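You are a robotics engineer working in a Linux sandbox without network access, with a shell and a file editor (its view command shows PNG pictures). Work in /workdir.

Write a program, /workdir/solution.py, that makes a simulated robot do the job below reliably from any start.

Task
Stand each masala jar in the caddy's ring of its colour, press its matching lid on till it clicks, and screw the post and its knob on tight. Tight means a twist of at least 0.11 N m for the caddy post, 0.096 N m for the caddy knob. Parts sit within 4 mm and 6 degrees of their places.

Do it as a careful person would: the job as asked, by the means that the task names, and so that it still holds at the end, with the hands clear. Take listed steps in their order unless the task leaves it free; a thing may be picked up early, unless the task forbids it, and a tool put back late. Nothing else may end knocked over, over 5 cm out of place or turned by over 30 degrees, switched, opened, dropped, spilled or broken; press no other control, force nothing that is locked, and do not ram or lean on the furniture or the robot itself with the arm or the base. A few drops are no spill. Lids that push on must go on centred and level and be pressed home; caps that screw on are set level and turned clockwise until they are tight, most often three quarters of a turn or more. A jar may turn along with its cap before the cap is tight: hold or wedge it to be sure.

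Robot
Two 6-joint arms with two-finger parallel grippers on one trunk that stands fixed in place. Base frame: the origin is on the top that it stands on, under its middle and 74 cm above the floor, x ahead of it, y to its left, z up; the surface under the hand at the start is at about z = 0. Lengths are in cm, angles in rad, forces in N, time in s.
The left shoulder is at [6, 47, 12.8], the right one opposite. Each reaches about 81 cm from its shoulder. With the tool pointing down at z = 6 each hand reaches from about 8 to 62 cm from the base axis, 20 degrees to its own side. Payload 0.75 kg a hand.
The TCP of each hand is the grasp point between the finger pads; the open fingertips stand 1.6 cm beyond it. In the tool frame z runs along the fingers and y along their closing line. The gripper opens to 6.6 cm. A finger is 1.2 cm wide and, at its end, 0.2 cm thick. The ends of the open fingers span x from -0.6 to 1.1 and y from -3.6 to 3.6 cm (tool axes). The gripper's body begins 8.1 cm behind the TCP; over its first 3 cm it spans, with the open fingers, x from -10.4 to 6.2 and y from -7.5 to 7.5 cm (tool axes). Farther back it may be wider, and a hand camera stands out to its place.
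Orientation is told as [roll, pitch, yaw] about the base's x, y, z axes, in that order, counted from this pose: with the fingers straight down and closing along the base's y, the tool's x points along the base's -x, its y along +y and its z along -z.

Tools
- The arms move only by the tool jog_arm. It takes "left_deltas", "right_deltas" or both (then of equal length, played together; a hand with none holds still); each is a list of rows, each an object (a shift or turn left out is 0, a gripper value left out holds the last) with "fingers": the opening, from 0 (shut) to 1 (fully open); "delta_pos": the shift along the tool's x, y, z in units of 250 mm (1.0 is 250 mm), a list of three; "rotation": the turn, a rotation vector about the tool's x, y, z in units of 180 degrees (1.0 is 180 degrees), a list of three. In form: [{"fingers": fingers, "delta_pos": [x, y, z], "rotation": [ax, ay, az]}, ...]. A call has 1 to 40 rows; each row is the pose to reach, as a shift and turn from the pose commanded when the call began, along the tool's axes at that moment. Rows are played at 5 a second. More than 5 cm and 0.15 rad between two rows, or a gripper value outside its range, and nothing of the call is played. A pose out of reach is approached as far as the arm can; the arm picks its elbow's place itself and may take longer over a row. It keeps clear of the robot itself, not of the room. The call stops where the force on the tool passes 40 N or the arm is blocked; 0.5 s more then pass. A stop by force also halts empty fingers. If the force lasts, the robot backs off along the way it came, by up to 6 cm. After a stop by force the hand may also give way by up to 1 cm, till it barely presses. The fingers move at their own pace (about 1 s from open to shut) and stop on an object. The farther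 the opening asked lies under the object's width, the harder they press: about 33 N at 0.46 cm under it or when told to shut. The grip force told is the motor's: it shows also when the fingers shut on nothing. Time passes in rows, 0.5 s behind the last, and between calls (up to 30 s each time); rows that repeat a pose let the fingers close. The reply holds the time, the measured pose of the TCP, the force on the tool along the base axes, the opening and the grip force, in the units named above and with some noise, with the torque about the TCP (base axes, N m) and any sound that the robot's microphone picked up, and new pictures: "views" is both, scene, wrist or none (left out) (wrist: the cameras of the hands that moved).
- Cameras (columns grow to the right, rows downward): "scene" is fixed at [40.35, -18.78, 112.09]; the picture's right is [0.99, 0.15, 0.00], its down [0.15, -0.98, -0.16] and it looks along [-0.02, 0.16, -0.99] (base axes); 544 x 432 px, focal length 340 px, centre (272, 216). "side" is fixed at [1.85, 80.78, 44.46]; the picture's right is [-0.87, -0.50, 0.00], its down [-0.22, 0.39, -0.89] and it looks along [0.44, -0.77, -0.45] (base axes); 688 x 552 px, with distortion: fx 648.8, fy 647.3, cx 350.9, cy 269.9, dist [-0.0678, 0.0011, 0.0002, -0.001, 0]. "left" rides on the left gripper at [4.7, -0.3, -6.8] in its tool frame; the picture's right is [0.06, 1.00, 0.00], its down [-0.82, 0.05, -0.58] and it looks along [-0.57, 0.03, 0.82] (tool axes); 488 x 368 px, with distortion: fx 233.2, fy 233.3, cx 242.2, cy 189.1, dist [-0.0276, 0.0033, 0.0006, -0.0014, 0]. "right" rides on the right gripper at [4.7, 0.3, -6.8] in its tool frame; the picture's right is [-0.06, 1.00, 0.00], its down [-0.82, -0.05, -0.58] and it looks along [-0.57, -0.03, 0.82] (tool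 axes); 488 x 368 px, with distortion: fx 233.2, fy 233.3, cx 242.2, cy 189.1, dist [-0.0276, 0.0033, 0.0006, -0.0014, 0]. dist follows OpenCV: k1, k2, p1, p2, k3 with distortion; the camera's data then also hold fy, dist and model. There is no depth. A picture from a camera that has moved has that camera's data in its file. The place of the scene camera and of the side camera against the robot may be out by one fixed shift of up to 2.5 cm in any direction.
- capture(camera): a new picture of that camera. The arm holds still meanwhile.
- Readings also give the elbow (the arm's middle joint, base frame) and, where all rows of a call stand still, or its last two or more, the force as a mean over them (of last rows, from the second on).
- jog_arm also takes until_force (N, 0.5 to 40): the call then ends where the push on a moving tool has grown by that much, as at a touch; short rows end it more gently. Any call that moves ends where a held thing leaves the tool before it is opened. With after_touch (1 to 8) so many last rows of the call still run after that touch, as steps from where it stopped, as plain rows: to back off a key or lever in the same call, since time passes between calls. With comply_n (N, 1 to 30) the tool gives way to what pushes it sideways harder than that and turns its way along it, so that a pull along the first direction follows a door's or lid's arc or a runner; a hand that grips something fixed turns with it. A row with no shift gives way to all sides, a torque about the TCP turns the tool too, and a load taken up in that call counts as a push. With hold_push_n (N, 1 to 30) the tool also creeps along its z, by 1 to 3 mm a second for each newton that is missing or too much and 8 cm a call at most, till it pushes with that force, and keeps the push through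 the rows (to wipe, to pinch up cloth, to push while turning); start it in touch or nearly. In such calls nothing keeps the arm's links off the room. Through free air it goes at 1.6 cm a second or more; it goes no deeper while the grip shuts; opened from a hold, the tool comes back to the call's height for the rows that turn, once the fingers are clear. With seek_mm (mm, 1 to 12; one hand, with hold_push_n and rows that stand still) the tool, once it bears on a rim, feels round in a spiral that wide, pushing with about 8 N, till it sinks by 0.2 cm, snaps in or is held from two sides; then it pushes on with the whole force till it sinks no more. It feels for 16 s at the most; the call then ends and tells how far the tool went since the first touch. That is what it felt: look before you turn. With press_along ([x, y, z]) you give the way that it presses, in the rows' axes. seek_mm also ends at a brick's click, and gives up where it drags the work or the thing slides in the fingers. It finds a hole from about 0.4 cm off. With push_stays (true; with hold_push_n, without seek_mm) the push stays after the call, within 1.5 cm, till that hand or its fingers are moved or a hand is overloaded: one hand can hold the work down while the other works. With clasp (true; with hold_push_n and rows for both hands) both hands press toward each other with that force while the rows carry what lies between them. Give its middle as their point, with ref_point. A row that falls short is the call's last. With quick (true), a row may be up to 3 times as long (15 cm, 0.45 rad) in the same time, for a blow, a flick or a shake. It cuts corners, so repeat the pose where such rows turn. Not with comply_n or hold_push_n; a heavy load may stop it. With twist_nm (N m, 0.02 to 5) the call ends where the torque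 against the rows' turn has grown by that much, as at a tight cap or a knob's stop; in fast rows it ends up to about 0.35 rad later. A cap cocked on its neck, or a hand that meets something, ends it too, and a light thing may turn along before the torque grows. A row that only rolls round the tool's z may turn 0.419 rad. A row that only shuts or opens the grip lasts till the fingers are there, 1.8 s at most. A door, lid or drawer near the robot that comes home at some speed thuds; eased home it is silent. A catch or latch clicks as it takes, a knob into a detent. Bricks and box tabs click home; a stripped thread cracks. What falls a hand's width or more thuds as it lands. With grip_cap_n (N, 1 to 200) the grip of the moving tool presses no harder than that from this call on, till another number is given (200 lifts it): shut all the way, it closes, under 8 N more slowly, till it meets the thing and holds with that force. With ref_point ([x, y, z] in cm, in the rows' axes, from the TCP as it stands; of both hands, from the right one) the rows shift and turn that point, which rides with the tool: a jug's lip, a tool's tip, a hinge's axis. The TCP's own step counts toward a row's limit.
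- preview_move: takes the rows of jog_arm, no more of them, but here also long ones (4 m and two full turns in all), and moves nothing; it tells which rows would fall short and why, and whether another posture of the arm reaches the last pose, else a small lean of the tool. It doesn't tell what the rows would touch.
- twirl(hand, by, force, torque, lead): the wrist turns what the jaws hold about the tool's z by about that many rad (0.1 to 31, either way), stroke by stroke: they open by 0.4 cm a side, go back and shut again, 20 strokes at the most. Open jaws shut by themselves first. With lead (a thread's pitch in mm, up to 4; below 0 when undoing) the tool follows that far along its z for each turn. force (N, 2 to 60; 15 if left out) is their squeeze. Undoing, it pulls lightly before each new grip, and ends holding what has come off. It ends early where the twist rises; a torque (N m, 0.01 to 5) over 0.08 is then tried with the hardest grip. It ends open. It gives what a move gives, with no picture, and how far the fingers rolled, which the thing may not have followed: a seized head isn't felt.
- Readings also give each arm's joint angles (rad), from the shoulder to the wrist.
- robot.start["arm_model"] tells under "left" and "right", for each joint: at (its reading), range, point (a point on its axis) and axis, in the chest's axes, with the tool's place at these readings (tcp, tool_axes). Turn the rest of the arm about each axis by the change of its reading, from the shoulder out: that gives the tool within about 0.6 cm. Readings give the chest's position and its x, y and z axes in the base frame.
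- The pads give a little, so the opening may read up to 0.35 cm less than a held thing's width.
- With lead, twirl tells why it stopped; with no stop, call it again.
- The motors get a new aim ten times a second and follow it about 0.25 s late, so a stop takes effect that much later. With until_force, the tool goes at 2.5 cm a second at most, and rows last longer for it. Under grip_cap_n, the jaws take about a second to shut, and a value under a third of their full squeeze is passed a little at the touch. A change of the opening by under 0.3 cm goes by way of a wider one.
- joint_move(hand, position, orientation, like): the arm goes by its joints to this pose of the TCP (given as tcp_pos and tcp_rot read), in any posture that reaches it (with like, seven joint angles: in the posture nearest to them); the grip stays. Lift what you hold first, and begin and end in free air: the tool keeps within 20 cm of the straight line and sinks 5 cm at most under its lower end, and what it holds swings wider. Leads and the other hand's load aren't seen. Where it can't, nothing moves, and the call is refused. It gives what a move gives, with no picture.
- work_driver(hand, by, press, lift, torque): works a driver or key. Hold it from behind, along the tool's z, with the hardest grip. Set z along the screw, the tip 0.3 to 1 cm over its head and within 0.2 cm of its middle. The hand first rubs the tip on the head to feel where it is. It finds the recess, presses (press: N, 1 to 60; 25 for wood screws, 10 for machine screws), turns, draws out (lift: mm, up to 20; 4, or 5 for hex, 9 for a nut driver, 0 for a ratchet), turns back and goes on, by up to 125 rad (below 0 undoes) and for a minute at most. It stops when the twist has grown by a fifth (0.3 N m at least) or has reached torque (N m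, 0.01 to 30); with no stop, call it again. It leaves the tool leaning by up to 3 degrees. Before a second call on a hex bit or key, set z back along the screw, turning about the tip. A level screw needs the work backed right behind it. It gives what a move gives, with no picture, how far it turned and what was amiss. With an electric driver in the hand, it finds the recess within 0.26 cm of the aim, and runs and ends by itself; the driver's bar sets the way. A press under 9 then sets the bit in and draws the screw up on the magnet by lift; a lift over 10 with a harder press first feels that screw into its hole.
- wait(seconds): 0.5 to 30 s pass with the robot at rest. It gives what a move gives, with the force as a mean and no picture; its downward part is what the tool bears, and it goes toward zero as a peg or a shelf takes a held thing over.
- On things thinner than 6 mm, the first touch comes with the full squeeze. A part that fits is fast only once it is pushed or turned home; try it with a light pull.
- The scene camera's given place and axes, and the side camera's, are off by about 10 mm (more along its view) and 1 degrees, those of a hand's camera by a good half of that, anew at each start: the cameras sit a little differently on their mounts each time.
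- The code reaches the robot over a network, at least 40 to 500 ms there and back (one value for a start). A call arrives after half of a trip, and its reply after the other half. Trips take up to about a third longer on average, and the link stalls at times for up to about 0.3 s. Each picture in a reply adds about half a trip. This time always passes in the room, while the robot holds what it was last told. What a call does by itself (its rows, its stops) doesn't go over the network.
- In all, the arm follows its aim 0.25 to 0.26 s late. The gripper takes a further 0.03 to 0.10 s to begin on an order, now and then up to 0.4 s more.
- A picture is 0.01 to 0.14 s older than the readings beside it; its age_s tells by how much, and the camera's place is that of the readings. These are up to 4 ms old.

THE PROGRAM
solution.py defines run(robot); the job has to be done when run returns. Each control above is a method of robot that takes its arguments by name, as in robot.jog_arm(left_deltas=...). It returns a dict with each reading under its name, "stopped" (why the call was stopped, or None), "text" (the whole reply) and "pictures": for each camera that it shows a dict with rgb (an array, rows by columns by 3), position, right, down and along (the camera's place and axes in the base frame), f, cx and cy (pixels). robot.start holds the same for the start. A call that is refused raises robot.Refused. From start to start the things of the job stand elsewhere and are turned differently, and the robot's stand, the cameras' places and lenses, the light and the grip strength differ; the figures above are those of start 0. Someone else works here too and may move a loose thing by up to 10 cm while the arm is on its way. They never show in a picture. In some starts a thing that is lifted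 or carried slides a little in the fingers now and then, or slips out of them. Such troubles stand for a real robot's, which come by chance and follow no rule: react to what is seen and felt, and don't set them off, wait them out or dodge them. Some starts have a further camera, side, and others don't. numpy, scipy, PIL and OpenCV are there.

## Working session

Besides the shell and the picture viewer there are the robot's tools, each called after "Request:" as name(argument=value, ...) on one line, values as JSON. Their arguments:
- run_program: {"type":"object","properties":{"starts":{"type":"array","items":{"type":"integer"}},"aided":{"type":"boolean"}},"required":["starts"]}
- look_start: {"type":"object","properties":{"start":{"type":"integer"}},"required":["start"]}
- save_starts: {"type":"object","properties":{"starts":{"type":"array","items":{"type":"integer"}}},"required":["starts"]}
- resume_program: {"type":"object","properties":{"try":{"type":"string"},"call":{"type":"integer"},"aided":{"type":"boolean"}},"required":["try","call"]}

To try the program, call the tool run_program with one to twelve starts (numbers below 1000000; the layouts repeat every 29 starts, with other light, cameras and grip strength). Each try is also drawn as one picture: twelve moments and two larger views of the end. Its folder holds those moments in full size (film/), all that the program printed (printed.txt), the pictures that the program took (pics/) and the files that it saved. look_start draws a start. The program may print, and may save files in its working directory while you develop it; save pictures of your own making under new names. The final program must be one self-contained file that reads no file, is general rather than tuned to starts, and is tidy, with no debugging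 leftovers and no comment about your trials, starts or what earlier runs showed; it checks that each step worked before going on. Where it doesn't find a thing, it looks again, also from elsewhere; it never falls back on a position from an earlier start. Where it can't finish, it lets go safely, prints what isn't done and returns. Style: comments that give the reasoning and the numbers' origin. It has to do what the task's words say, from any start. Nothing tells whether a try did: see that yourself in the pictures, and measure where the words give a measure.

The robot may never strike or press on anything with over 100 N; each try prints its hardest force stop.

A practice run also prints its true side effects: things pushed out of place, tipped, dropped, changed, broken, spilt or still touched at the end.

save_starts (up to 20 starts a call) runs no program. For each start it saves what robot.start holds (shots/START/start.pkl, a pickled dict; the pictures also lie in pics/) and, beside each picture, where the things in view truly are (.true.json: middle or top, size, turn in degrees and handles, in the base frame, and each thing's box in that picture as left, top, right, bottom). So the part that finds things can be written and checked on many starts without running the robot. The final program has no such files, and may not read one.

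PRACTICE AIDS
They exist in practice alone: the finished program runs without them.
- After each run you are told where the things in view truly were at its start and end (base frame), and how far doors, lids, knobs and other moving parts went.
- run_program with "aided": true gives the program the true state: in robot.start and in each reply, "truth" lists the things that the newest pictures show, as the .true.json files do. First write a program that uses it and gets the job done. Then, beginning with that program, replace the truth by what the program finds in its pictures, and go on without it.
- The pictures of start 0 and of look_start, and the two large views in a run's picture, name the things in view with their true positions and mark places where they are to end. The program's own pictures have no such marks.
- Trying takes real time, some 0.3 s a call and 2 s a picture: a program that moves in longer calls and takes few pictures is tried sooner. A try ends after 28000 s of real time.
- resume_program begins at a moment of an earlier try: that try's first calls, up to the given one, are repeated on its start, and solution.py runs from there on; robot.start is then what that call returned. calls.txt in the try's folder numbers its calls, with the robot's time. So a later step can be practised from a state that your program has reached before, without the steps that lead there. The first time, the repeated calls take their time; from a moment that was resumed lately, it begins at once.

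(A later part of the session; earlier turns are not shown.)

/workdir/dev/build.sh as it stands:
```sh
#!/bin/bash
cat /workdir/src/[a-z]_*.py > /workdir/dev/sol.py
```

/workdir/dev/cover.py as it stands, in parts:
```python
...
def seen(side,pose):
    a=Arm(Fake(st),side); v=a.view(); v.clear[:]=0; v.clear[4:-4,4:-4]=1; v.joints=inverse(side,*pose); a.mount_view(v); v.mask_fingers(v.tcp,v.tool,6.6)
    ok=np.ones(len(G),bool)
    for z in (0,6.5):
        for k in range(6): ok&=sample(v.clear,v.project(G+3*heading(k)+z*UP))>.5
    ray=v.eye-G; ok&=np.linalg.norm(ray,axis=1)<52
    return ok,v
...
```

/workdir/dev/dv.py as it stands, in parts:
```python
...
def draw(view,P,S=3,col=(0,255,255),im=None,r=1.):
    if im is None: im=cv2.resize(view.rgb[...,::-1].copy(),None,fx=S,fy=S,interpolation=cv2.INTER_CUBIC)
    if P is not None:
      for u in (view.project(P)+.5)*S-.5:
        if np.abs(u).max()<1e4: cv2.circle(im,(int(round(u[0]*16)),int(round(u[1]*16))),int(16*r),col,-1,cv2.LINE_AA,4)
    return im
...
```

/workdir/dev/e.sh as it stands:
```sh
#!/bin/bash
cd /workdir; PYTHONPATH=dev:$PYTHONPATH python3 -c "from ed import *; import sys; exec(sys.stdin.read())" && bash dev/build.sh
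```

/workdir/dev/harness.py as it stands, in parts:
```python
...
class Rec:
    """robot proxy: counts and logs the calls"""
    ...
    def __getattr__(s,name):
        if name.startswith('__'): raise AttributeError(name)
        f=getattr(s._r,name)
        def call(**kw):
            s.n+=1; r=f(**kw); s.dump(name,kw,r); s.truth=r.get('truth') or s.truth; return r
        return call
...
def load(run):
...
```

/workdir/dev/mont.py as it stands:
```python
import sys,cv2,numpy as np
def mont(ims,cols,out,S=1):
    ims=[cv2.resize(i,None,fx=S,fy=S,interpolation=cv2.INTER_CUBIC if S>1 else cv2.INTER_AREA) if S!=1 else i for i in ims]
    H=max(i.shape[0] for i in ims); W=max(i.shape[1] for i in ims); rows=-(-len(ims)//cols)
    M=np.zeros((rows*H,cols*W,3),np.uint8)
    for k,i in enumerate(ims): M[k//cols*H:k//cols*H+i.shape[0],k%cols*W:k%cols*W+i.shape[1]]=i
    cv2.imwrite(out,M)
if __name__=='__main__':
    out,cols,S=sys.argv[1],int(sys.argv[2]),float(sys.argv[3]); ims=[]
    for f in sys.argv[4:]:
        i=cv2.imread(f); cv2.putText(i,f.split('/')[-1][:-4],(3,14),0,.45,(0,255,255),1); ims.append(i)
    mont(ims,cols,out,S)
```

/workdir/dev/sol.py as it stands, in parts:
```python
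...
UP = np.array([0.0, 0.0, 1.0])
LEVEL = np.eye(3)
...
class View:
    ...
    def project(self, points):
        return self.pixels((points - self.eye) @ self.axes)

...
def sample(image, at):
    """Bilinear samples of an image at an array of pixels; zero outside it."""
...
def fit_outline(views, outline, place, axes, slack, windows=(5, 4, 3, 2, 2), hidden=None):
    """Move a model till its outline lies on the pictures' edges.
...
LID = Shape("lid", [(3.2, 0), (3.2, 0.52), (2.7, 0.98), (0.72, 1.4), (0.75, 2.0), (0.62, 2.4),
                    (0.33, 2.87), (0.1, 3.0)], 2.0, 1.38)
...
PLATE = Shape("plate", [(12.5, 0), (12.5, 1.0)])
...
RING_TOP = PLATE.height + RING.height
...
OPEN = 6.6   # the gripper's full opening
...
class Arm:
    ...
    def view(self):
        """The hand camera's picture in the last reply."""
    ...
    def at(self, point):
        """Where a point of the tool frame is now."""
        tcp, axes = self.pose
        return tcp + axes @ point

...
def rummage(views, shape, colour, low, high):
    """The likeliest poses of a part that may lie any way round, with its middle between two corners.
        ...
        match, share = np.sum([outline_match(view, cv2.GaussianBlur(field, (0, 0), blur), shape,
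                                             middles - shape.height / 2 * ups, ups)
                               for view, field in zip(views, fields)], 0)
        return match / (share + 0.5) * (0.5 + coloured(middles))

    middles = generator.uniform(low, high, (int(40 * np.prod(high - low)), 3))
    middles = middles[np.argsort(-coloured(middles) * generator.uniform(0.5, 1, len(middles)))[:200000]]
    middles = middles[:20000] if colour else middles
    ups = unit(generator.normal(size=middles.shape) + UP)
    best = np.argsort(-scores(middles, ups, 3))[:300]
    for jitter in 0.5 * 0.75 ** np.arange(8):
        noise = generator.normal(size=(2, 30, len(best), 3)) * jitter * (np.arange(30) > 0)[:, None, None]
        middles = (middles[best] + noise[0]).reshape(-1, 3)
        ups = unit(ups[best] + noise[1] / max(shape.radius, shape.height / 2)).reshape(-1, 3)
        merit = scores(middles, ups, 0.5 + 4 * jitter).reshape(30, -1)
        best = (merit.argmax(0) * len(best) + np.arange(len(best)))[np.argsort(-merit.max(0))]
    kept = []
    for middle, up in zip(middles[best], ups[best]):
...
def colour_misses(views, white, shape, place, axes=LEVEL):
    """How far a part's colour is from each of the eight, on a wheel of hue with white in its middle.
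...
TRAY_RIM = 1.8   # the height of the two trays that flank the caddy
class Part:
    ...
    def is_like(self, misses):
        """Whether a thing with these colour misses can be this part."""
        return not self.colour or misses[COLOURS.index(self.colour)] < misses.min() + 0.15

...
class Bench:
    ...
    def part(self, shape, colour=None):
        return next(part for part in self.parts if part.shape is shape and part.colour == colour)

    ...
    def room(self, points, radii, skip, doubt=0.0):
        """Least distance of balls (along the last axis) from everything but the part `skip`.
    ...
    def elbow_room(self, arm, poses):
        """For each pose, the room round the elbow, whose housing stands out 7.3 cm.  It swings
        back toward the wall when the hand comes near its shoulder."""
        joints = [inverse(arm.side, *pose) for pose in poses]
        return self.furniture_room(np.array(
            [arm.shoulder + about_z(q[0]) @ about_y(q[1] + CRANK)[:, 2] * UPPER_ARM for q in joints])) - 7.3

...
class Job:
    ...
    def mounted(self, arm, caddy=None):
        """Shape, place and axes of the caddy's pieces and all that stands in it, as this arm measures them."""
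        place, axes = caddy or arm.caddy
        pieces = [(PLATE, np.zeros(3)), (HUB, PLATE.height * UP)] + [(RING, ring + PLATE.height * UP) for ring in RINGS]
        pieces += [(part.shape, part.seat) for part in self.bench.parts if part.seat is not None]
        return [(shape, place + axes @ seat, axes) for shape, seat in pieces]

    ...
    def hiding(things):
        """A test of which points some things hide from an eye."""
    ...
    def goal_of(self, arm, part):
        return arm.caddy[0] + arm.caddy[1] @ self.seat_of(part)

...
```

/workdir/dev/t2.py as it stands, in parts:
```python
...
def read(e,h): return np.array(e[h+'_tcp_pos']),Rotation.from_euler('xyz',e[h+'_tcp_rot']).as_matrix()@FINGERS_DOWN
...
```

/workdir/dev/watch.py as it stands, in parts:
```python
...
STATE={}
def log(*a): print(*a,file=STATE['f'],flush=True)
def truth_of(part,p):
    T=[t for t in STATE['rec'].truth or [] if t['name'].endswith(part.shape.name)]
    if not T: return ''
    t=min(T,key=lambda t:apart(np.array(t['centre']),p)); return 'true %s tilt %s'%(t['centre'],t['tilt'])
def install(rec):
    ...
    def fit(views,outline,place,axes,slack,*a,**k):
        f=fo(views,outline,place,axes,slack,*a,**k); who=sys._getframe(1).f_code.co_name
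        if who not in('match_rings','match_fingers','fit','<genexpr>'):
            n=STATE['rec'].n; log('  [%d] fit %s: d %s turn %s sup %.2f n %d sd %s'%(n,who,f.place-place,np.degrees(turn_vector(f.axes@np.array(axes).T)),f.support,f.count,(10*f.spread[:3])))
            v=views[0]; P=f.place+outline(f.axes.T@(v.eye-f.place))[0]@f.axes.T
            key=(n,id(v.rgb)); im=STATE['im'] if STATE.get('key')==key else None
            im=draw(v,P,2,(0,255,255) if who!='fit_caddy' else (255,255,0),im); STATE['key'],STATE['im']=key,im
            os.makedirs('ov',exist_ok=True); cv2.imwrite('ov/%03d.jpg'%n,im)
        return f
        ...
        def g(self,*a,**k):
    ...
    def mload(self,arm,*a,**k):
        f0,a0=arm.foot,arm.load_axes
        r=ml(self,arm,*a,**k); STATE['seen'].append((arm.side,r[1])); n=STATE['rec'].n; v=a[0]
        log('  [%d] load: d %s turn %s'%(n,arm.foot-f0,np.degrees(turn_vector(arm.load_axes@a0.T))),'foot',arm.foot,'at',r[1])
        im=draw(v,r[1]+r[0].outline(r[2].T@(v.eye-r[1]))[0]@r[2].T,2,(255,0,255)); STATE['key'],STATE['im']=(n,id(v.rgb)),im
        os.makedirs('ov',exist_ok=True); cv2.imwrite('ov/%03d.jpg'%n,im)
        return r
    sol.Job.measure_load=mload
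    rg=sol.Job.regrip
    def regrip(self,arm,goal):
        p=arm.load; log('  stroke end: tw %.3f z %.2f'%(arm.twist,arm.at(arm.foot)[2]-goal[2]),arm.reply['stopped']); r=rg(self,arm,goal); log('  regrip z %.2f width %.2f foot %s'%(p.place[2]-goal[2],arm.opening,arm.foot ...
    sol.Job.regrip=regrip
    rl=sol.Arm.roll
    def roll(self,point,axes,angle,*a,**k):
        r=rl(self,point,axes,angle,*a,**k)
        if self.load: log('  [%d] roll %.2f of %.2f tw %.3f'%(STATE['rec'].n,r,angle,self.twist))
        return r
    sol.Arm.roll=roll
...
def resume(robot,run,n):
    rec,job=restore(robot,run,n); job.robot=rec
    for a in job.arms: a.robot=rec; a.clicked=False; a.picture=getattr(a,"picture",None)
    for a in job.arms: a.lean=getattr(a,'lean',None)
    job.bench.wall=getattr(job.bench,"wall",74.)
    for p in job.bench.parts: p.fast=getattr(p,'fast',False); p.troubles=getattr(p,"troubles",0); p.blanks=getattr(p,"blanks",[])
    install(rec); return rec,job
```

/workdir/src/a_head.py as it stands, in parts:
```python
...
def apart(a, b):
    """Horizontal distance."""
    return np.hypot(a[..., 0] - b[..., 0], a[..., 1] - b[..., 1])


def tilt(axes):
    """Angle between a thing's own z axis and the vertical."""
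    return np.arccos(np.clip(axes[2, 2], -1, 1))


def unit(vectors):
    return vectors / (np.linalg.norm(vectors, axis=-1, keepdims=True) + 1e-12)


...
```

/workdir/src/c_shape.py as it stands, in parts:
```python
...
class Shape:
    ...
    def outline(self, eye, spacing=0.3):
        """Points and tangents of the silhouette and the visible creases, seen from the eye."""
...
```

```bash
cd /workdir && dev/e.sh <<'EOF'
sub(F,'''        # x, y, top, radius: the table, the robot's mast and the caddy,
        posts = [(0, 0, TRAY_RIM * (doubt > 0), 200), (0, 0, 200, 2.5), (0, 0, 6, 5.5),
                 (*self.caddy[:2], RING_TOP, PLATE.radius + doubt)]
''','''        # x, y, top and radius of the robot's mast and the caddy,
        posts = [(0, 0, 200, 2.5), (0, 0, 6, 5.5), (*self.caddy[:2], RING_TOP, PLATE.radius + doubt)]
''')
sub(F,'''loose ones `doubt` wider than they are.  With
        any doubt, the rim of a tray may be anywhere.
''','''loose ones `doubt` wider than they are.
''')
sub(F,'''        """For each pose, the room round the hand, what it carries and the elbow."""
''','''        """For each pose, the room round the hand, what it carries and the elbow.  With any doubt,
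        the rim of a tray may be anywhere."""
''')
sub(F,'''        return np.minimum(self.room(points, balls[:, 3], skip, doubt), self.elbow_room(arm, poses))
''','''        below = (points[..., 2] - balls[:, 3]).min(1) - TRAY_RIM * (doubt > 0)
        return np.minimum.reduce([below, self.room(points, balls[:, 3], skip, doubt), self.elbow_room(arm, poses)])
''')
sub(F,'''    def cylinders(self):''','''    def blanks_at(self, place):
        return sum(apart(blank, place) < 2 for blank in self.blanks)

    def miss(self, place):
        """Note that it was not at a place where it had been seen."""
        self.blanks.append(place)
        self.lost = not self.fast

    def cylinders(self):''')
sub(G,'''                blanks = sum(apart(blank, place) < 2 for blank in part.blanks)
                costs[i, j] = 0.5 * miss - score - 0.2 * stayed + 0.25 * blanks if fits else 1
''','''                costs[i, j] = 0.5 * miss - score - 0.2 * stayed + 0.12 * part.blanks_at(place) if fits else 1
''')
sub(G,'''        for fit in sorted(fits, key=lambda fit: -fit.support):
            if (fit.support > 0.55 and fit.count > 60 and sum(apart(blank, fit.place) < 2 for blank in part.blanks) < 2
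                    and part.is_like(colour_misses(views, arm.white, shape, fit.place, fit.axes))):
''','''        merits = [fit.support * min(fit.count / 60, 1) - 0.1 * part.blanks_at(fit.place) for fit in fits]
        for merit, fit in sorted(zip(merits, fits), key=lambda pair: -pair[0]):
            if merit > 0.55 and part.is_like(colour_misses(views, arm.white, shape, fit.place, fit.axes)):
''')
sub(G,'''                part.blanks.append(planned)
                part.lost = True
''','''                part.miss(planned)
''')
sub(G,'''            part.blanks.append(part.place)
''','''            part.miss(part.place)
''')
sub(G,'''        arm.foot, arm.load_axes = axes.T @ (part.place - tcp) * [1, 0, 1], axes.T @ part.axes
''','''        arm.foot, arm.load_axes, part.axes = axes.T @ (part.place - tcp) * [1, 0, 1], axes.T @ part.axes, LEVEL
''')
sub(G,'''        part.place, part.axes = arm.at(arm.foot), LEVEL
        threaded''','''        part.place = arm.at(arm.foot)
        threaded''')
sub(G,'''                    part.place, part.axes, part.lost = arm.at(arm.foot), LEVEL, True
''','''                    part.place, part.lost = arm.at(arm.foot), True
''')
EOF
python3 - <<'EOF'
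s=open('/workdir/dev/watch.py').read()
s=s.replace("if who not in('match_rings','match_fingers','fit','<genexpr>'):","if who=='locate': STATE.setdefault('fits',[]).append(f)\n        if who not in('match_rings','match_fingers','fit','<genexpr>','locate'):")
s=s.replace("    rg=sol.Job.regrip\n","""    lc=sol.Job.locate
    def locate(self,arm,views,part,low,high):
        STATE['fits']=[]; t0=time.time(); r=lc(self,arm,views,part,low,high); n=STATE['rec'].n
        log('  [%d] locate %s %s %.1fs'%(n,part.name,r,time.time()-t0),' '.join('%.2f/%d'%(f.support,f.count) for f in STATE['fits']))
        f=max(STATE['fits'],key=lambda f:f.support); pl,ax=(part.place,part.axes) if r else (f.place,f.axes); mid=pl+ax[:,2]*part.shape.height/2
        log('     middle',mid,'tilt %.0f'%np.degrees(tilt(ax)),truth_of(part,mid))
        os.makedirs('ov',exist_ok=True); cv2.imwrite('ov/%03d_loc.jpg'%n,np.hstack([draw(v,pl+part.shape.outline(ax.T@(v.eye-pl))[0]@ax.T,1,(0,255,255) if r else (0,0,255)) for v in views[:4]]))
        return r
    sol.Job.locate=locate
    rg=sol.Job.regrip
""")
s=s.replace("""p.blanks=getattr(p,"blanks",[])""","""p.blanks=getattr(p,"blanks",[]); p.lost=getattr(p,'lost',False); p.trips=getattr(p,'trips',0)""")
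open('/workdir/dev/watch.py','w').write(s)
EOF
cat dev/dv.py; cat dev/dry.py
```

```text
import sys,os,pickle,time
sys.path.insert(0,'/workdir/dev')
from sol import *
from mont import mont
np.set_printoptions(precision=3,suppress=True,linewidth=200)
def draw(view,P,S=3,col=(0,255,255),im=None,r=1.):
    if im is None: im=cv2.resize(view.rgb[...,::-1].copy(),None,fx=S,fy=S,interpolation=cv2.INTER_CUBIC)
    if P is not None:
      for u in (view.project(P)+.5)*S-.5:
        if np.abs(u).max()<1e4: cv2.circle(im,(int(round(u[0]*16)),int(round(u[1]*16))),int(16*r),col,-1,cv2.LINE_AA,4)
    return im
def world_outline(shape,view,place,axes=LEVEL):
    return place+shape.outline(axes.T@(view.eye-place))[0]@axes.T
def crop(im,view,place,S,half):
    u=(view.project(place)*S).astype(int); im=cv2.copyMakeBorder(im,half,half,half,half,0)
    u=np.clip(u,0,[im.shape[1]-2*half,im.shape[0]-2*half])
    return im[u[1]:u[1]+2*half,u[0]:u[0]+2*half]
class Fake:
    def __init__(s,start): s.start=start
def view_of(arm,e):
    arm.reply=e; return arm.view()
def calibrated(log,h):
    arm=Arm(Fake(log[0]),h); t=[t for t in log[0]['truth'] if 'caddy' in t['name']][0]; arm.caddy=(np.array(t['centre'])*[1,1,0],LEVEL)
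    V=[view_of(arm,e) for e in log if e['tag']=='cal' and not e['stopped'] and h in e['pictures']]
    F=[match_rings(v,*arm.caddy) for v in V]; k=[i for i,f in enumerate(F) if f.support>.6]
    rms=arm.adjust([V[i] for i in k],[F[i].matches[0] for i in k],arm.match_fingers(V))
    print(h,len(k),'rms %.2f'%rms,np.degrees(arm.offsets),arm.mount[0],arm.caddy[0],np.degrees(bearing(arm.caddy[1][:,0])))
    return arm
"""Kinematic dry run: perfect perception, exact arm.  Checks limits and room along every row."""
import sys,pickle,io,contextlib,time; sys.path.insert(0,'/workdir/dev')
import sol; from sol import *
from lay import things
np.set_printoptions(precision=2,suppress=True,linewidth=200)
class Refused(Exception): pass
class Mock:
    Refused=Refused
    def __init__(s,n):
        s.start=pickle.load(open('/workdir/shots/%d/start.pkl'%(n%29),'rb')); s.r=dict(s.start); s.t=0; s.calls=0
        s.pose={h:(np.array(s.r[h+'_tcp_pos']),Rotation.from_euler('xyz',s.r[h+'_tcp_rot']).as_matrix()@FINGERS_DOWN) for h in SHOULDER}
        s.notes=[]; s.job=None; s.part=None; s.turned=0; s.worst=(9,''); s.high=0
    def jog_arm(s,views=None,twist_nm=None,grip_cap_n=None,**k):
        (key,rows),=k.items(); h=key.split('_')[0]; p0,a0=last=s.pose[h]; s.calls+=1; stopped=None
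        arm=[a for a in s.job.arms if a.side==h][0]; stack=[]; f=sys._getframe(1)
        while f: stack.append(f.f_code.co_name); f=f.f_back
        who='/'.join(x for x in stack[::-1] if x not in('<module>','one','trip','move','swing','steer','centre','work','mount'))
        assert len(rows)<=40
        for i,row in enumerate(rows):
            p,a=p0+a0@np.array(row['delta_pos'])*25,a0@turn(np.array(row['rotation'])*np.pi)
            assert np.linalg.norm(p-last[0])<5.0001 and np.linalg.norm(turn_vector(last[1].T@a))<.15001,(who,i)
            q=inverse(h,p,a); ql=inverse(h,*last)
            if (q<JOINT_LOW-[0,0,.03,0,0,0]).any() or (q>JOINT_HIGH).any() or np.abs(q-ql).max()>.6: s.notes.append('LIMIT %s %s %s %s'%(s.part and s.part.name,who,q,ql))
            if 'fingers' in row:
                w=row['fingers']*OPEN; s.r[h+'_width']=max(w,s.part.shape.width) if w<.01 else w
            b=s.job.bench
            if b is not None:
                tp=arm.to_true(p,a); load=np.zeros((0,4))
                if arm.load and 'travel' in who: load=np.c_[arm.foot+circles(np.zeros((1,3)),arm.load.shape.radius,8)[0]@arm.load_axes.T,np.zeros(8)]
                if arm.load and 'travel' in who and (i<3 or len(rows)-i<4): load=np.zeros((0,4))
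                skip=s.part if (arm.load or 'travel' not in who) else None
                room=b.arm_room(arm,[tp],s.r[h+'_width'],skip,0,load)[0]
                if room<s.worst[0]: s.worst=(round(room,2),'%s %s row %d/%d %s'%(s.part and s.part.name,who,i,len(rows),why(b,arm,tp,s.r[h+'_width'],skip,load)))
                if 'travel' in who and 'overview' not in who: s.high=max(s.high,p[2])
            last=p,a; s.t+=.2
            if 'screw' in who and 'regrip' not in who:
                s.turned+=.145
                if twist_nm and s.turned>17: stopped='twist'; break
            if 'screw' not in who: s.turned=0
        s.t+=.7+.2*(views is not None); s.pose[h]=last
        s.r[h+'_tcp_pos']=list(last[0]); s.r[h+'_tcp_rot']=list(Rotation.from_matrix(last[1]@FINGERS_DOWN).as_euler('xyz'))
        s.r[h+'_ft_torque']=list(-last[1][:,2]*(.04+max(s.turned-17,0)*.45)); s.r[h+'_force']=[0,0,6 if 'bear_down' in who and arm.at(arm.foot)[2]<job_goal(s,arm)+.8 or 'find_thread' in who and 'bear' not in who and 'centre' not in who else 0]; s.r.update(stopped=stopped,text='heard: snap' if 'press_lid' in who else '',t=s.t)
        return dict(s.r)
def job_goal(s,arm): return s.job.goal_of(arm,arm.load)[2]
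def why(b,arm,tp,w,skip,load):
    balls=np.vstack([hand_points(w),load]); P=tp[0]+balls[:,:3]@tp[1].T; r=b.room(P[:,None],balls[:,3:],skip); k=r.argmin(); q=inverse(arm.side,*tp)
    el=tp[0]; e=b.elbow_room(arm,[tp])[0]
    if e<r[k]: return 'elbow %s q %s'%(el,q)
    near=[p.name for p in b.parts if p is not skip and apart(p.place,P[k])<p.shape.radius+balls[k,3]+r[k]+.1]
    return 'ball %s at %s furn %.1f %s'%(balls[k,:3],P[k],b.furniture_room(P[k]),near)
class V:
    def mask(s,p): pass
def view(arm):
    v=V(); v.tcp,v.tool=arm.pose; v.eye=v.tcp; return v
def fit(views,outline,place,axes,*a,**k):
    f=Fit(place,axes); f.support=.9; f.count=200; f.spread=np.full(6,.01); return f
sol.Arm.view=view; Job.vantage0=Job.vantage; sol.fit_outline=fit; Job.spot=lambda s,arm,part,view:True; sol.scan=lambda *a:[]
Job.measure_caddy=lambda s,arm,view,*a,**k:True; sol.fit_close=lambda v,sh,p:fit(0,0,p,LEVEL); Job.vantage=lambda s,arm,axes:arm.within_reach(s.goal_of(arm,arm.load)*[1,1,0]+SEATS[arm.load.shape][2]*UP-axes@arm.foot,axes)
Job.measure_load=lambda s,arm,view,**k:(arm.load.shape,arm.at(arm.foot),LEVEL)
def one(n):
    g=np.random.default_rng(n); R=Mock(n); job=R.job=Job(R); T=things(n%29)
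    c=[t for t in T if 'caddy' in t['name']][0]; mid=np.array(c['centre'])*[1,1,0]; b=Bench(mid)
    for arm in job.arms: arm.offsets=np.radians(g.normal(size=6)*[.2,.6,.6,2,2,2]); arm.caddy=(mid,about_z(np.radians(c['yaw'])+(n>=29)*g.uniform(0,6.3)))
    job.arms[1].caddy=job.arms[0].caddy
    for sh in (JAR,LID):
        P=[np.r_[t['centre'][:2],t['foot_top_z'][0]] for t in T if t['name'].endswith(sh.name)]
        for p,i in zip(P,g.permutation(8)): b.part(sh,COLOURS[i]).place=p
    for p in b.parts:
        while p.place is None:
            b.wall=68.7 if n%29 in(1,12,13) else 73.7; x=np.array([g.uniform(6,66),mid[1]+g.choice([-1,1])*g.uniform(20,57),.2])
            if b.is_table(x) and b.furniture_room(x)>5 and 13.5<min(apart(x,s) for s in SHOULDER.values())<62.5 and all(q.place is None or apart(q.place,x)>8.5 for q in b.parts): p.place=x
    for a in job.arms[::-1]: a.swing(*job.parking(a)); a.parked=True
    job.bench=b; b.wall=68.7 if n%29 in(1,12,13) else 73.7
    for arm in job.arms:
        job.overview(arm); job.overview(arm,1)
    R.t=0; trips=0; t=time.time()
    for part in job.order():
        R.part=part
        try:
            for k in range(4):
                if part.seat is None:
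                    with contextlib.redirect_stdout(io.StringIO()): job.trip(part)
                    trips+=1
            assert part.seat is not None
        except Trouble as e:
            R.notes.append('TROUBLE %s %s %s'%(part.name,part.place,e)); part.seat=job.seat_of(part); part.place=job.goal_of(job.arms[0],part)
            for a in job.arms: a.load=None
    job.use(None)
    print(n,'trips',trips,'t %.0f'%R.t,'calls',R.calls,'high %.0f'%R.high,'room',*R.worst,*['\n   '+x for x in R.notes[:3]],flush=True)
if __name__=='__main__':
    for n in range(int(sys.argv[1]),int(sys.argv[2])): one(n)
```

```bash
cd /workdir/dev && cat > t38.py <<'EOF'
from harness import *
from sol import *
import watch
from dv import *
run='038_start113'
L={e['n']:e for e in load(run)}
job=pickle.load(open('/workdir/runs/%s/state_317.pkl'%run,'rb'))
for p in job.bench.parts: p.lost=False
arm=job.arms[1]; part=job.bench.part(LID,'purple'); g=job.goal_of(arm,part)
vs=[]
for n in range(318,327):
    if 'right' in L[n].get('pictures',{}):
        arm.reply=L[n]; v=arm.view(); print(n,v.project(g),np.linalg.norm(v.eye-g))
        if sample(v.clear,v.project(g[None]))[0]>.5: vs.append(v)
t=time.time(); R=rummage(vs,LID,'purple',g*[1,1,0]-[13,13,0],g*[1,1,0]+13); print(len(vs),time.time()-t)
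for p,a in R:
    f=fit_outline(vs,LID.outline,p,a,[.3,.3,.3,.1,.1,.1],hidden=job.hiding(job.mounted(arm)[1:])); print(p-g,np.degrees(tilt(a)),'->',f.place-g,np.degrees(tilt(f.axes)),f.support,f.count)
print(job.locate(arm,vs,part,g*[1,1,0]-[13,13,0],g*[1,1,0]+13),part.place-g,tilt(part.axes))
EOF
python3 t38.py
```

```text
318 [222.711 293.187] 36.737248615752655
319 [196.516 -60.296] 37.922467056465884
320 [262.798 -59.913] 37.09689830037764
321 [416.179 188.826] 40.799294311524555
322 [523.31  -30.951] 34.77048077155225
323 [353.498 328.438] 44.306732252043076
324 [165.952 368.992] 49.024903118492524
325 [139.407 136.72 ] 32.89702646878272
3 2.2351133823394775
[0.217 0.357 0.128] 11.662617398849013 -> [0.09  0.312 0.17 ] 7.319733651104806 0.5869565217391305 162
[0.163 0.46  0.821] 173.80099964157057 -> [0.109 0.349 0.685] 173.81059320555 0.6188118811881188 125
[0.07  0.344 0.062] 7.0781181086187965 -> [0.086 0.31  0.176] 7.271022728421341 0.5833333333333334 161
[0.065 0.344 1.094] 164.11604905314292 -> [0.018 0.448 1.125] 164.71690063762932 0.568075117370892 121
[0.143 0.455 0.645] 168.23133879816282 -> [0.113 0.341 0.68 ] 173.84363226282343 0.625615763546798 127
[ 0.452  0.39  -0.322] 19.803828391325414 -> [0.093 0.313 0.165] 7.378499685343918 0.5797101449275363 160
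[0.401 0.303 0.274] 164.71825928675045 -> [0.101 0.31  0.666] 175.66984400603036 0.6195121951219512 127
[-0.109  0.261  0.627] 2.2686307177997453 -> [0.083 0.309 0.176] 7.2465703625826 0.605072463768116 167
True [0.113 0.341 0.68 ] 3.034143766584218
```

```bash
cd /workdir && dev/e.sh <<'EOF'
sub(G,'''        merits = [fit.support * min(fit.count / 60, 1) - 0.1 * part.blanks_at(fit.place) for fit in fits]
        for merit, fit in sorted(zip(merits, fits), key=lambda pair: -pair[0]):
            if merit > 0.55 and part.is_like(colour_misses(views, arm.white, shape, fit.place, fit.axes)):
''','''        for fit in sorted(fits, key=lambda fit: -fit.support * fit.count):
            if (fit.support > 0.5 + 0.1 * part.blanks_at(fit.place) and fit.count > 50
                    and part.is_like(colour_misses(views, arm.white, shape, fit.place, fit.axes))):
''')
sub(E,'''    ups = unit(generator.normal(size=middles.shape) + UP)
''','''    ups = unit(generator.normal(size=middles.shape) + 1.5 * UP)
''')
EOF
cat > dev/dropper.py <<'EOF'
"""Development only: let parts fall at random moments, to try the recovery."""
from watch import *
import random
def arm_drops(rec,seed,share=1.0,only=None,where=(0.6,0.2,0.2)):
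    rnd=random.Random(seed); S=dict(call=None,done=set())
    gr=sol.Job.grip
    def grip(arm,part):
        gr(arm,part); S['call']=None
        if not part.fast and part.name not in S['done'] and (only is None or part.shape.name in only) and rnd.random()<share:
            S['call']=rnd.choices([0,1,2],where)[0]; S['part']=part; S['done'].add(part.name); S['arm']=arm
    sol.Job.grip=staticmethod(grip)
    raw=rec.__getattr__('jog_arm')
    def jog(**kw):
        if S['call'] is None or S['arm'].load is None: return raw(**kw)
        if S['call']>0: S['call']-=1; return raw(**kw)
        S['call']=None; key=[k for k in kw if k.endswith('deltas')][0]; rows=kw[key]; k=rnd.randrange(len(rows))
        rows=[dict(r) for r in (rows+rows[-1:])[:k+2]]
        for r in rows[k:]: r['fingers']=min((S['part'].shape.width+1)/OPEN,1)
        raw(**{key:rows}); r=dict(raw(**{key:[{'fingers':0.}]*2 })); r['stopped']='the held thing left the tool (injected)'
        S['arm'].reply=r; log('  DROP',S['part'].name,'row',k,'of',len(kw[key]),'at',S['arm'].at(S['arm'].foot),'width',S['arm'].opening)
        return r
    rec.jog_arm=jog
EOF
cat > solution.py <<'EOF'
import sys; sys.path.insert(0,'/workdir/dev')
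from dropper import *
def run(robot):
    rec=Rec(robot); install(rec); arm_drops(rec,int(1000*robot.start['left_tcp_pos'][0])); sol.run(rec)
EOF
cd dev; python3 t38.py | tail -9
```

```text
[0.213 0.38  0.114] 10.973725695795194 -> [0.083 0.311 0.171] 7.251162759284861 0.5884476534296029 163
[0.147 0.478 0.83 ] 174.3430908634948 -> [0.112 0.346 0.683] 174.0201761030653 0.6138613861386139 124
[-0.063  0.35   0.183] 9.78363942344931 -> [0.092 0.312 0.17 ] 7.227088260187286 0.5797101449275363 160
[0.024 0.279 0.639] 1.8716070845173907 -> [0.089 0.311 0.174] 7.3150900142402095 0.5884476534296029 163
[ 0.481  0.326 -0.237] 25.367220925104586 -> [0.124 0.321 0.424] 15.526521702654009 0.4742647058823529 129
[-0.082  0.127  0.139] 135.1347442823186 -> [-0.056  0.232 -0.248] 141.83841812193157 0.42016806722689076 50
[0.382 0.514 0.038] 155.32676598468345 -> [0.118 0.347 0.674] 173.8504660264914 0.6089108910891089 123
[ 0.249  0.268 -0.269] 147.24245182422095 -> [-0.065  0.193  0.476] 171.63240163094315 0.48058252427184467 99
True [0.083 0.311 0.171] 0.12655666474651597
```

Request:
run_program(starts=[118,119], aided=true)

```text
start 118: the program ran to its end; ended at 1696 s after 722 calls; force stops 0; side effects: none; picture: runs/040_start118/film.png
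truly, at the start (base frame, cm): spice caddy middle [39.6, -6.5, 1.5], turned -90.0 degrees; masala jar middle [14.7, -20.1, 3.2], turned -104.0 degrees; masala jar middle [39.0, 17.3, 3.6], turned 126.0 degrees; masala jar middle [38.3, 31.9, 3.6], turned 75.0 degrees; masala jar middle [41.3, -37.5, 3.6], turned 57.0 degrees; masala jar middle [41.0, 47.6, 3.2], turned 117.0 degrees; masala jar middle [26.1, -60.6, 3.2], turned 83.0 degrees; masala jar middle [16.1, 25.9, 3.2], turned 73.0 degrees; masala jar middle [46.9, -25.5, 3.6], turned -170.0 degrees; masala jar lid middle [27.3, 24.0, 1.9], turned -90.0 degrees; masala jar lid middle [38.7, -56.3, 1.5], turned -84.0 degrees; masala jar lid middle [27.9, -26.9, 1.9], turned 13.0 degrees; masala jar lid middle [25.2, 43.0, 1.5], turned -15.0 degrees; masala jar lid middle [30.8, -38.3, 1.9], turned -154.0 degrees; masala jar lid middle [27.3, 33.5, 1.9], turned -90.0 degrees; masala jar lid middle [38.3, -26.1, 1.9], turned 91.0 degrees
truly, at the end (base frame, cm): spice caddy middle [38.3, -6.5, 1.5], turned -92.0 degrees; masala jar middle [40.8, -9.1, 4.3], turned 11.0 degrees; masala jar middle [21.5, -25.1, 3.1], turned -13.0 degrees; masala jar middle [37.9, -15.7, 4.4], turned -9.0 degrees; masala jar middle [31.7, -12.8, 4.4], turned 39.0 degrees; masala jar middle [21.8, 64.8, 2.7], turned -57.0 degrees; masala jar middle [31.4, -0.5, 4.8], turned 96.0 degrees; masala jar middle [29.1, 21.8, 3.3], turned 112.0 degrees; masala jar middle [44.4, 0.1, 4.9], turned -130.0 degrees; masala jar lid middle [26.5, 25.5, 1.9], turned -95.0 degrees; masala jar lid middle [44.9, -19.8, 1.8], turned 145.0 degrees; masala jar lid middle [39.1, -1.5, 2.5], turned -63.0 degrees; masala jar lid middle [31.7,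 -12.8, 8.6], turned -69.0 degrees; masala jar lid middle [27.8, -39.5, 1.9], turned -147.0 degrees; masala jar lid middle [32.7, 27.7, 1.9], turned -86.0 degrees; masala jar lid middle [25.2, 20.3, 3.7], turned 113.0 degrees
ot the yellow lid's width.
Trying again: no hand can get at the yellow lid and its seat.
Trying again: the right arm stopped: the held thing left the tool (injected).
Trying again: no hand can get at the purple lid and its seat.
Trying again: no hand can get at the purple lid and its seat.
Trying again: the left arm stopped: the held thing left the tool (injected).
Trying again: the fingers shut to 0.0 cm, which is not the orange lid's width.
Trying again: the white lid is not to be seen.
Trying again: no hand can get at the white lid and its seat.
Trying again: no hand can get at the white lid and its seat.
Trying again: no hand can get at the pink lid and its seat.
Trying again: no hand can get at the pink lid and its seat.
Trying again: no hand can get at the pink lid and its seat.
Trying again: no hand can get at the yellow lid and its seat.
Trying again: no hand can get at the yellow lid and its seat.
Trying again: no hand can get at the yellow lid and its seat.
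Trying again: no hand can get at the purple lid and its seat.
Trying again: no hand can get at the purple lid and its seat.
Trying again: no hand can get at the purple lid and its seat.
Trying again: no hand can get at the white lid and its seat.
Trying again: no hand can get at the white lid and its seat.
Trying again: no hand can get at the pink lid and its seat.
Trying again: no hand can get at the pink lid and its seat.
Trying again: no hand can get at the yellow lid and its seat.
Trying again: no hand can get at the yellow lid and its seat.
Trying again: no hand can get at the purple lid and its seat.
Trying again: no hand can get at the purple lid and its seat.
Trying again: the left arm stopped: the held thing left the tool (injected).
Trying again: the post did not find its stud.
Trying again: the post did not find its stud.
Trying again: the right arm fell short of its aim.
Trying again: the right arm stopped: the held thing left the tool (injected).
Trying again: the right arm stopped: stopped in row 10 (right hand): the held thing left the tool; the commanded pose is now the measured one.
Trying again: no hand can get at the knob and its seat.
Trying again: no hand can get at the knob and its seat.
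Trying again: no hand can get at the knob and its seat.
Trying again: no hand can get at the knob and its seat.
Trying again: no hand can get at the knob and its seat.
Not done: blue jar, red jar, green jar, blue lid, red lid, white lid, pink lid, green lid, purple lid, yellow lid, knob.

start 119: the program ran to its end; ended at 1706 s after 929 calls; force stops 0; side effects: none; picture: runs/040_start119/film.png
truly, at the start (base frame, cm): spice caddy middle [39.6, 3.5, 1.5], turned -90.0 degrees; masala jar middle [35.7, -35.3, 3.6], turned -23.0 degrees; masala jar middle [61.1, 32.6, 3.2], turned 30.0 degrees; masala jar middle [37.8, 27.7, 3.6], turned -43.0 degrees; masala jar middle [46.9, -27.0, 3.6], turned 30.0 degrees; masala jar middle [39.0, 56.5, 3.2], turned -95.0 degrees; masala jar middle [34.3, -46.4, 3.2], turned 155.0 degrees; masala jar middle [47.9, 39.2, 3.6], turned 1.0 degrees; masala jar middle [46.9, -17.5, 3.6], turned -170.0 degrees; masala jar lid middle [26.5, 55.0, 1.5], turned 129.0 degrees; masala jar lid middle [27.3, -27.0, 1.9], turned -90.0 degrees; masala jar lid middle [14.8, -21.2, 1.5], turned 32.0 degrees; masala jar lid middle [15.1, 33.2, 1.5], turned 36.0 degrees; masala jar lid middle [44.5, -36.6, 1.9], turned 2.0 degrees; masala jar lid middle [33.2, 43.1, 1.9], turned 170.0 degrees; masala jar lid middle [17.7, 8.1, 1.5], turned 30.0 degrees
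truly, at the end (base frame, cm): spice caddy middle [39.6, 3.5, 1.5], turned -90.0 degrees; masala jar middle [42.2, 5.9, 3.9], turned -138.0 degrees; masala jar middle [46.2, -2.9, 4.4], turned -140.0 degrees; masala jar middle [39.6, -5.7, 4.4], turned -128.0 degrees; masala jar middle [33.2, -2.8, 4.4], turned 12.0 degrees; masala jar middle [30.4, 3.5, 4.4], turned -174.0 degrees; masala jar middle [43.0, -21.5, 3.1], turned -180.0 degrees; masala jar middle [39.6, 12.8, 4.4], turned 161.0 degrees; masala jar middle [46.2, 10.0, 4.4], turned -62.0 degrees; masala jar lid middle [26.5, 55.0, 1.5], turned 129.0 degrees; masala jar lid middle [46.2, -2.9, 8.6], turned -87.0 degrees; masala jar lid middle [39.5, -5.7, 8.6], turned 2.0 degrees; masala jar lid middle [37.0, 2.7, 3.4], turned -6.0 degrees; masala jar lid middle [35.8, 7.1, 3.0], turned -54.0 degrees; masala jar lid middle [33.2, 43.1, 1.9], turned 170.0 degrees; masala jar lid middle [44.2, 15.1, 2.1], turned -118.0 degrees
t arm stopped: the held thing left the tool (injected).
Trying again: no hand can get at the orange lid and its seat.
Trying again: no hand can get at the orange lid and its seat.
Trying again: the right arm stopped: the held thing left the tool (injected).
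Trying again: no hand can get at the green lid and its seat.
Trying again: no hand can get at the green lid and its seat.
Trying again: the left arm stopped: the held thing left the tool (injected).
Trying again: no hand can get at the white lid and its seat.
Trying again: no hand can get at the white lid and its seat.
Trying again: no hand can get at the red lid and its seat.
Trying again: no hand can get at the red lid and its seat.
Trying again: no hand can get at the red lid and its seat.
Trying again: no hand can get at the orange lid and its seat.
Trying again: no hand can get at the orange lid and its seat.
Trying again: no hand can get at the orange lid and its seat.
Trying again: no hand can get at the green lid and its seat.
Trying again: no hand can get at the green lid and its seat.
Trying again: no hand can get at the green lid and its seat.
Trying again: no hand can get at the white lid and its seat.
Trying again: no hand can get at the white lid and its seat.
Trying again: no hand can get at the white lid and its seat.
Trying again: no hand can get at the red lid and its seat.
Trying again: no hand can get at the red lid and its seat.
Trying again: no hand can get at the orange lid and its seat.
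Trying again: no hand can get at the orange lid and its seat.
Trying again: no hand can get at the green lid and its seat.
Trying again: no hand can get at the green lid and its seat.
Trying again: no hand can get at the white lid and its seat.
Trying again: no hand can get at the white lid and its seat.
Trying again: the left arm stopped: the held thing left the tool (injected).
Trying again: the post did not find its stud.
Trying again: the left arm fell short of its aim.
Trying again: the left arm stopped: stopped in row 9 (left hand): the held thing left the tool; the commanded pose is now the measured one.
Trying again: the post did not find its stud.
Trying again: the post did not find its stud.
Trying again: the left arm stopped: stopped in row 2 (left hand): the held thing left the tool; the commanded pose is now the measured one.
Trying again: no hand can get at the post and its seat.
Not done: blue jar, pink jar, blue lid, red lid, white lid, pink lid, green lid, orange lid, post, knob.
```

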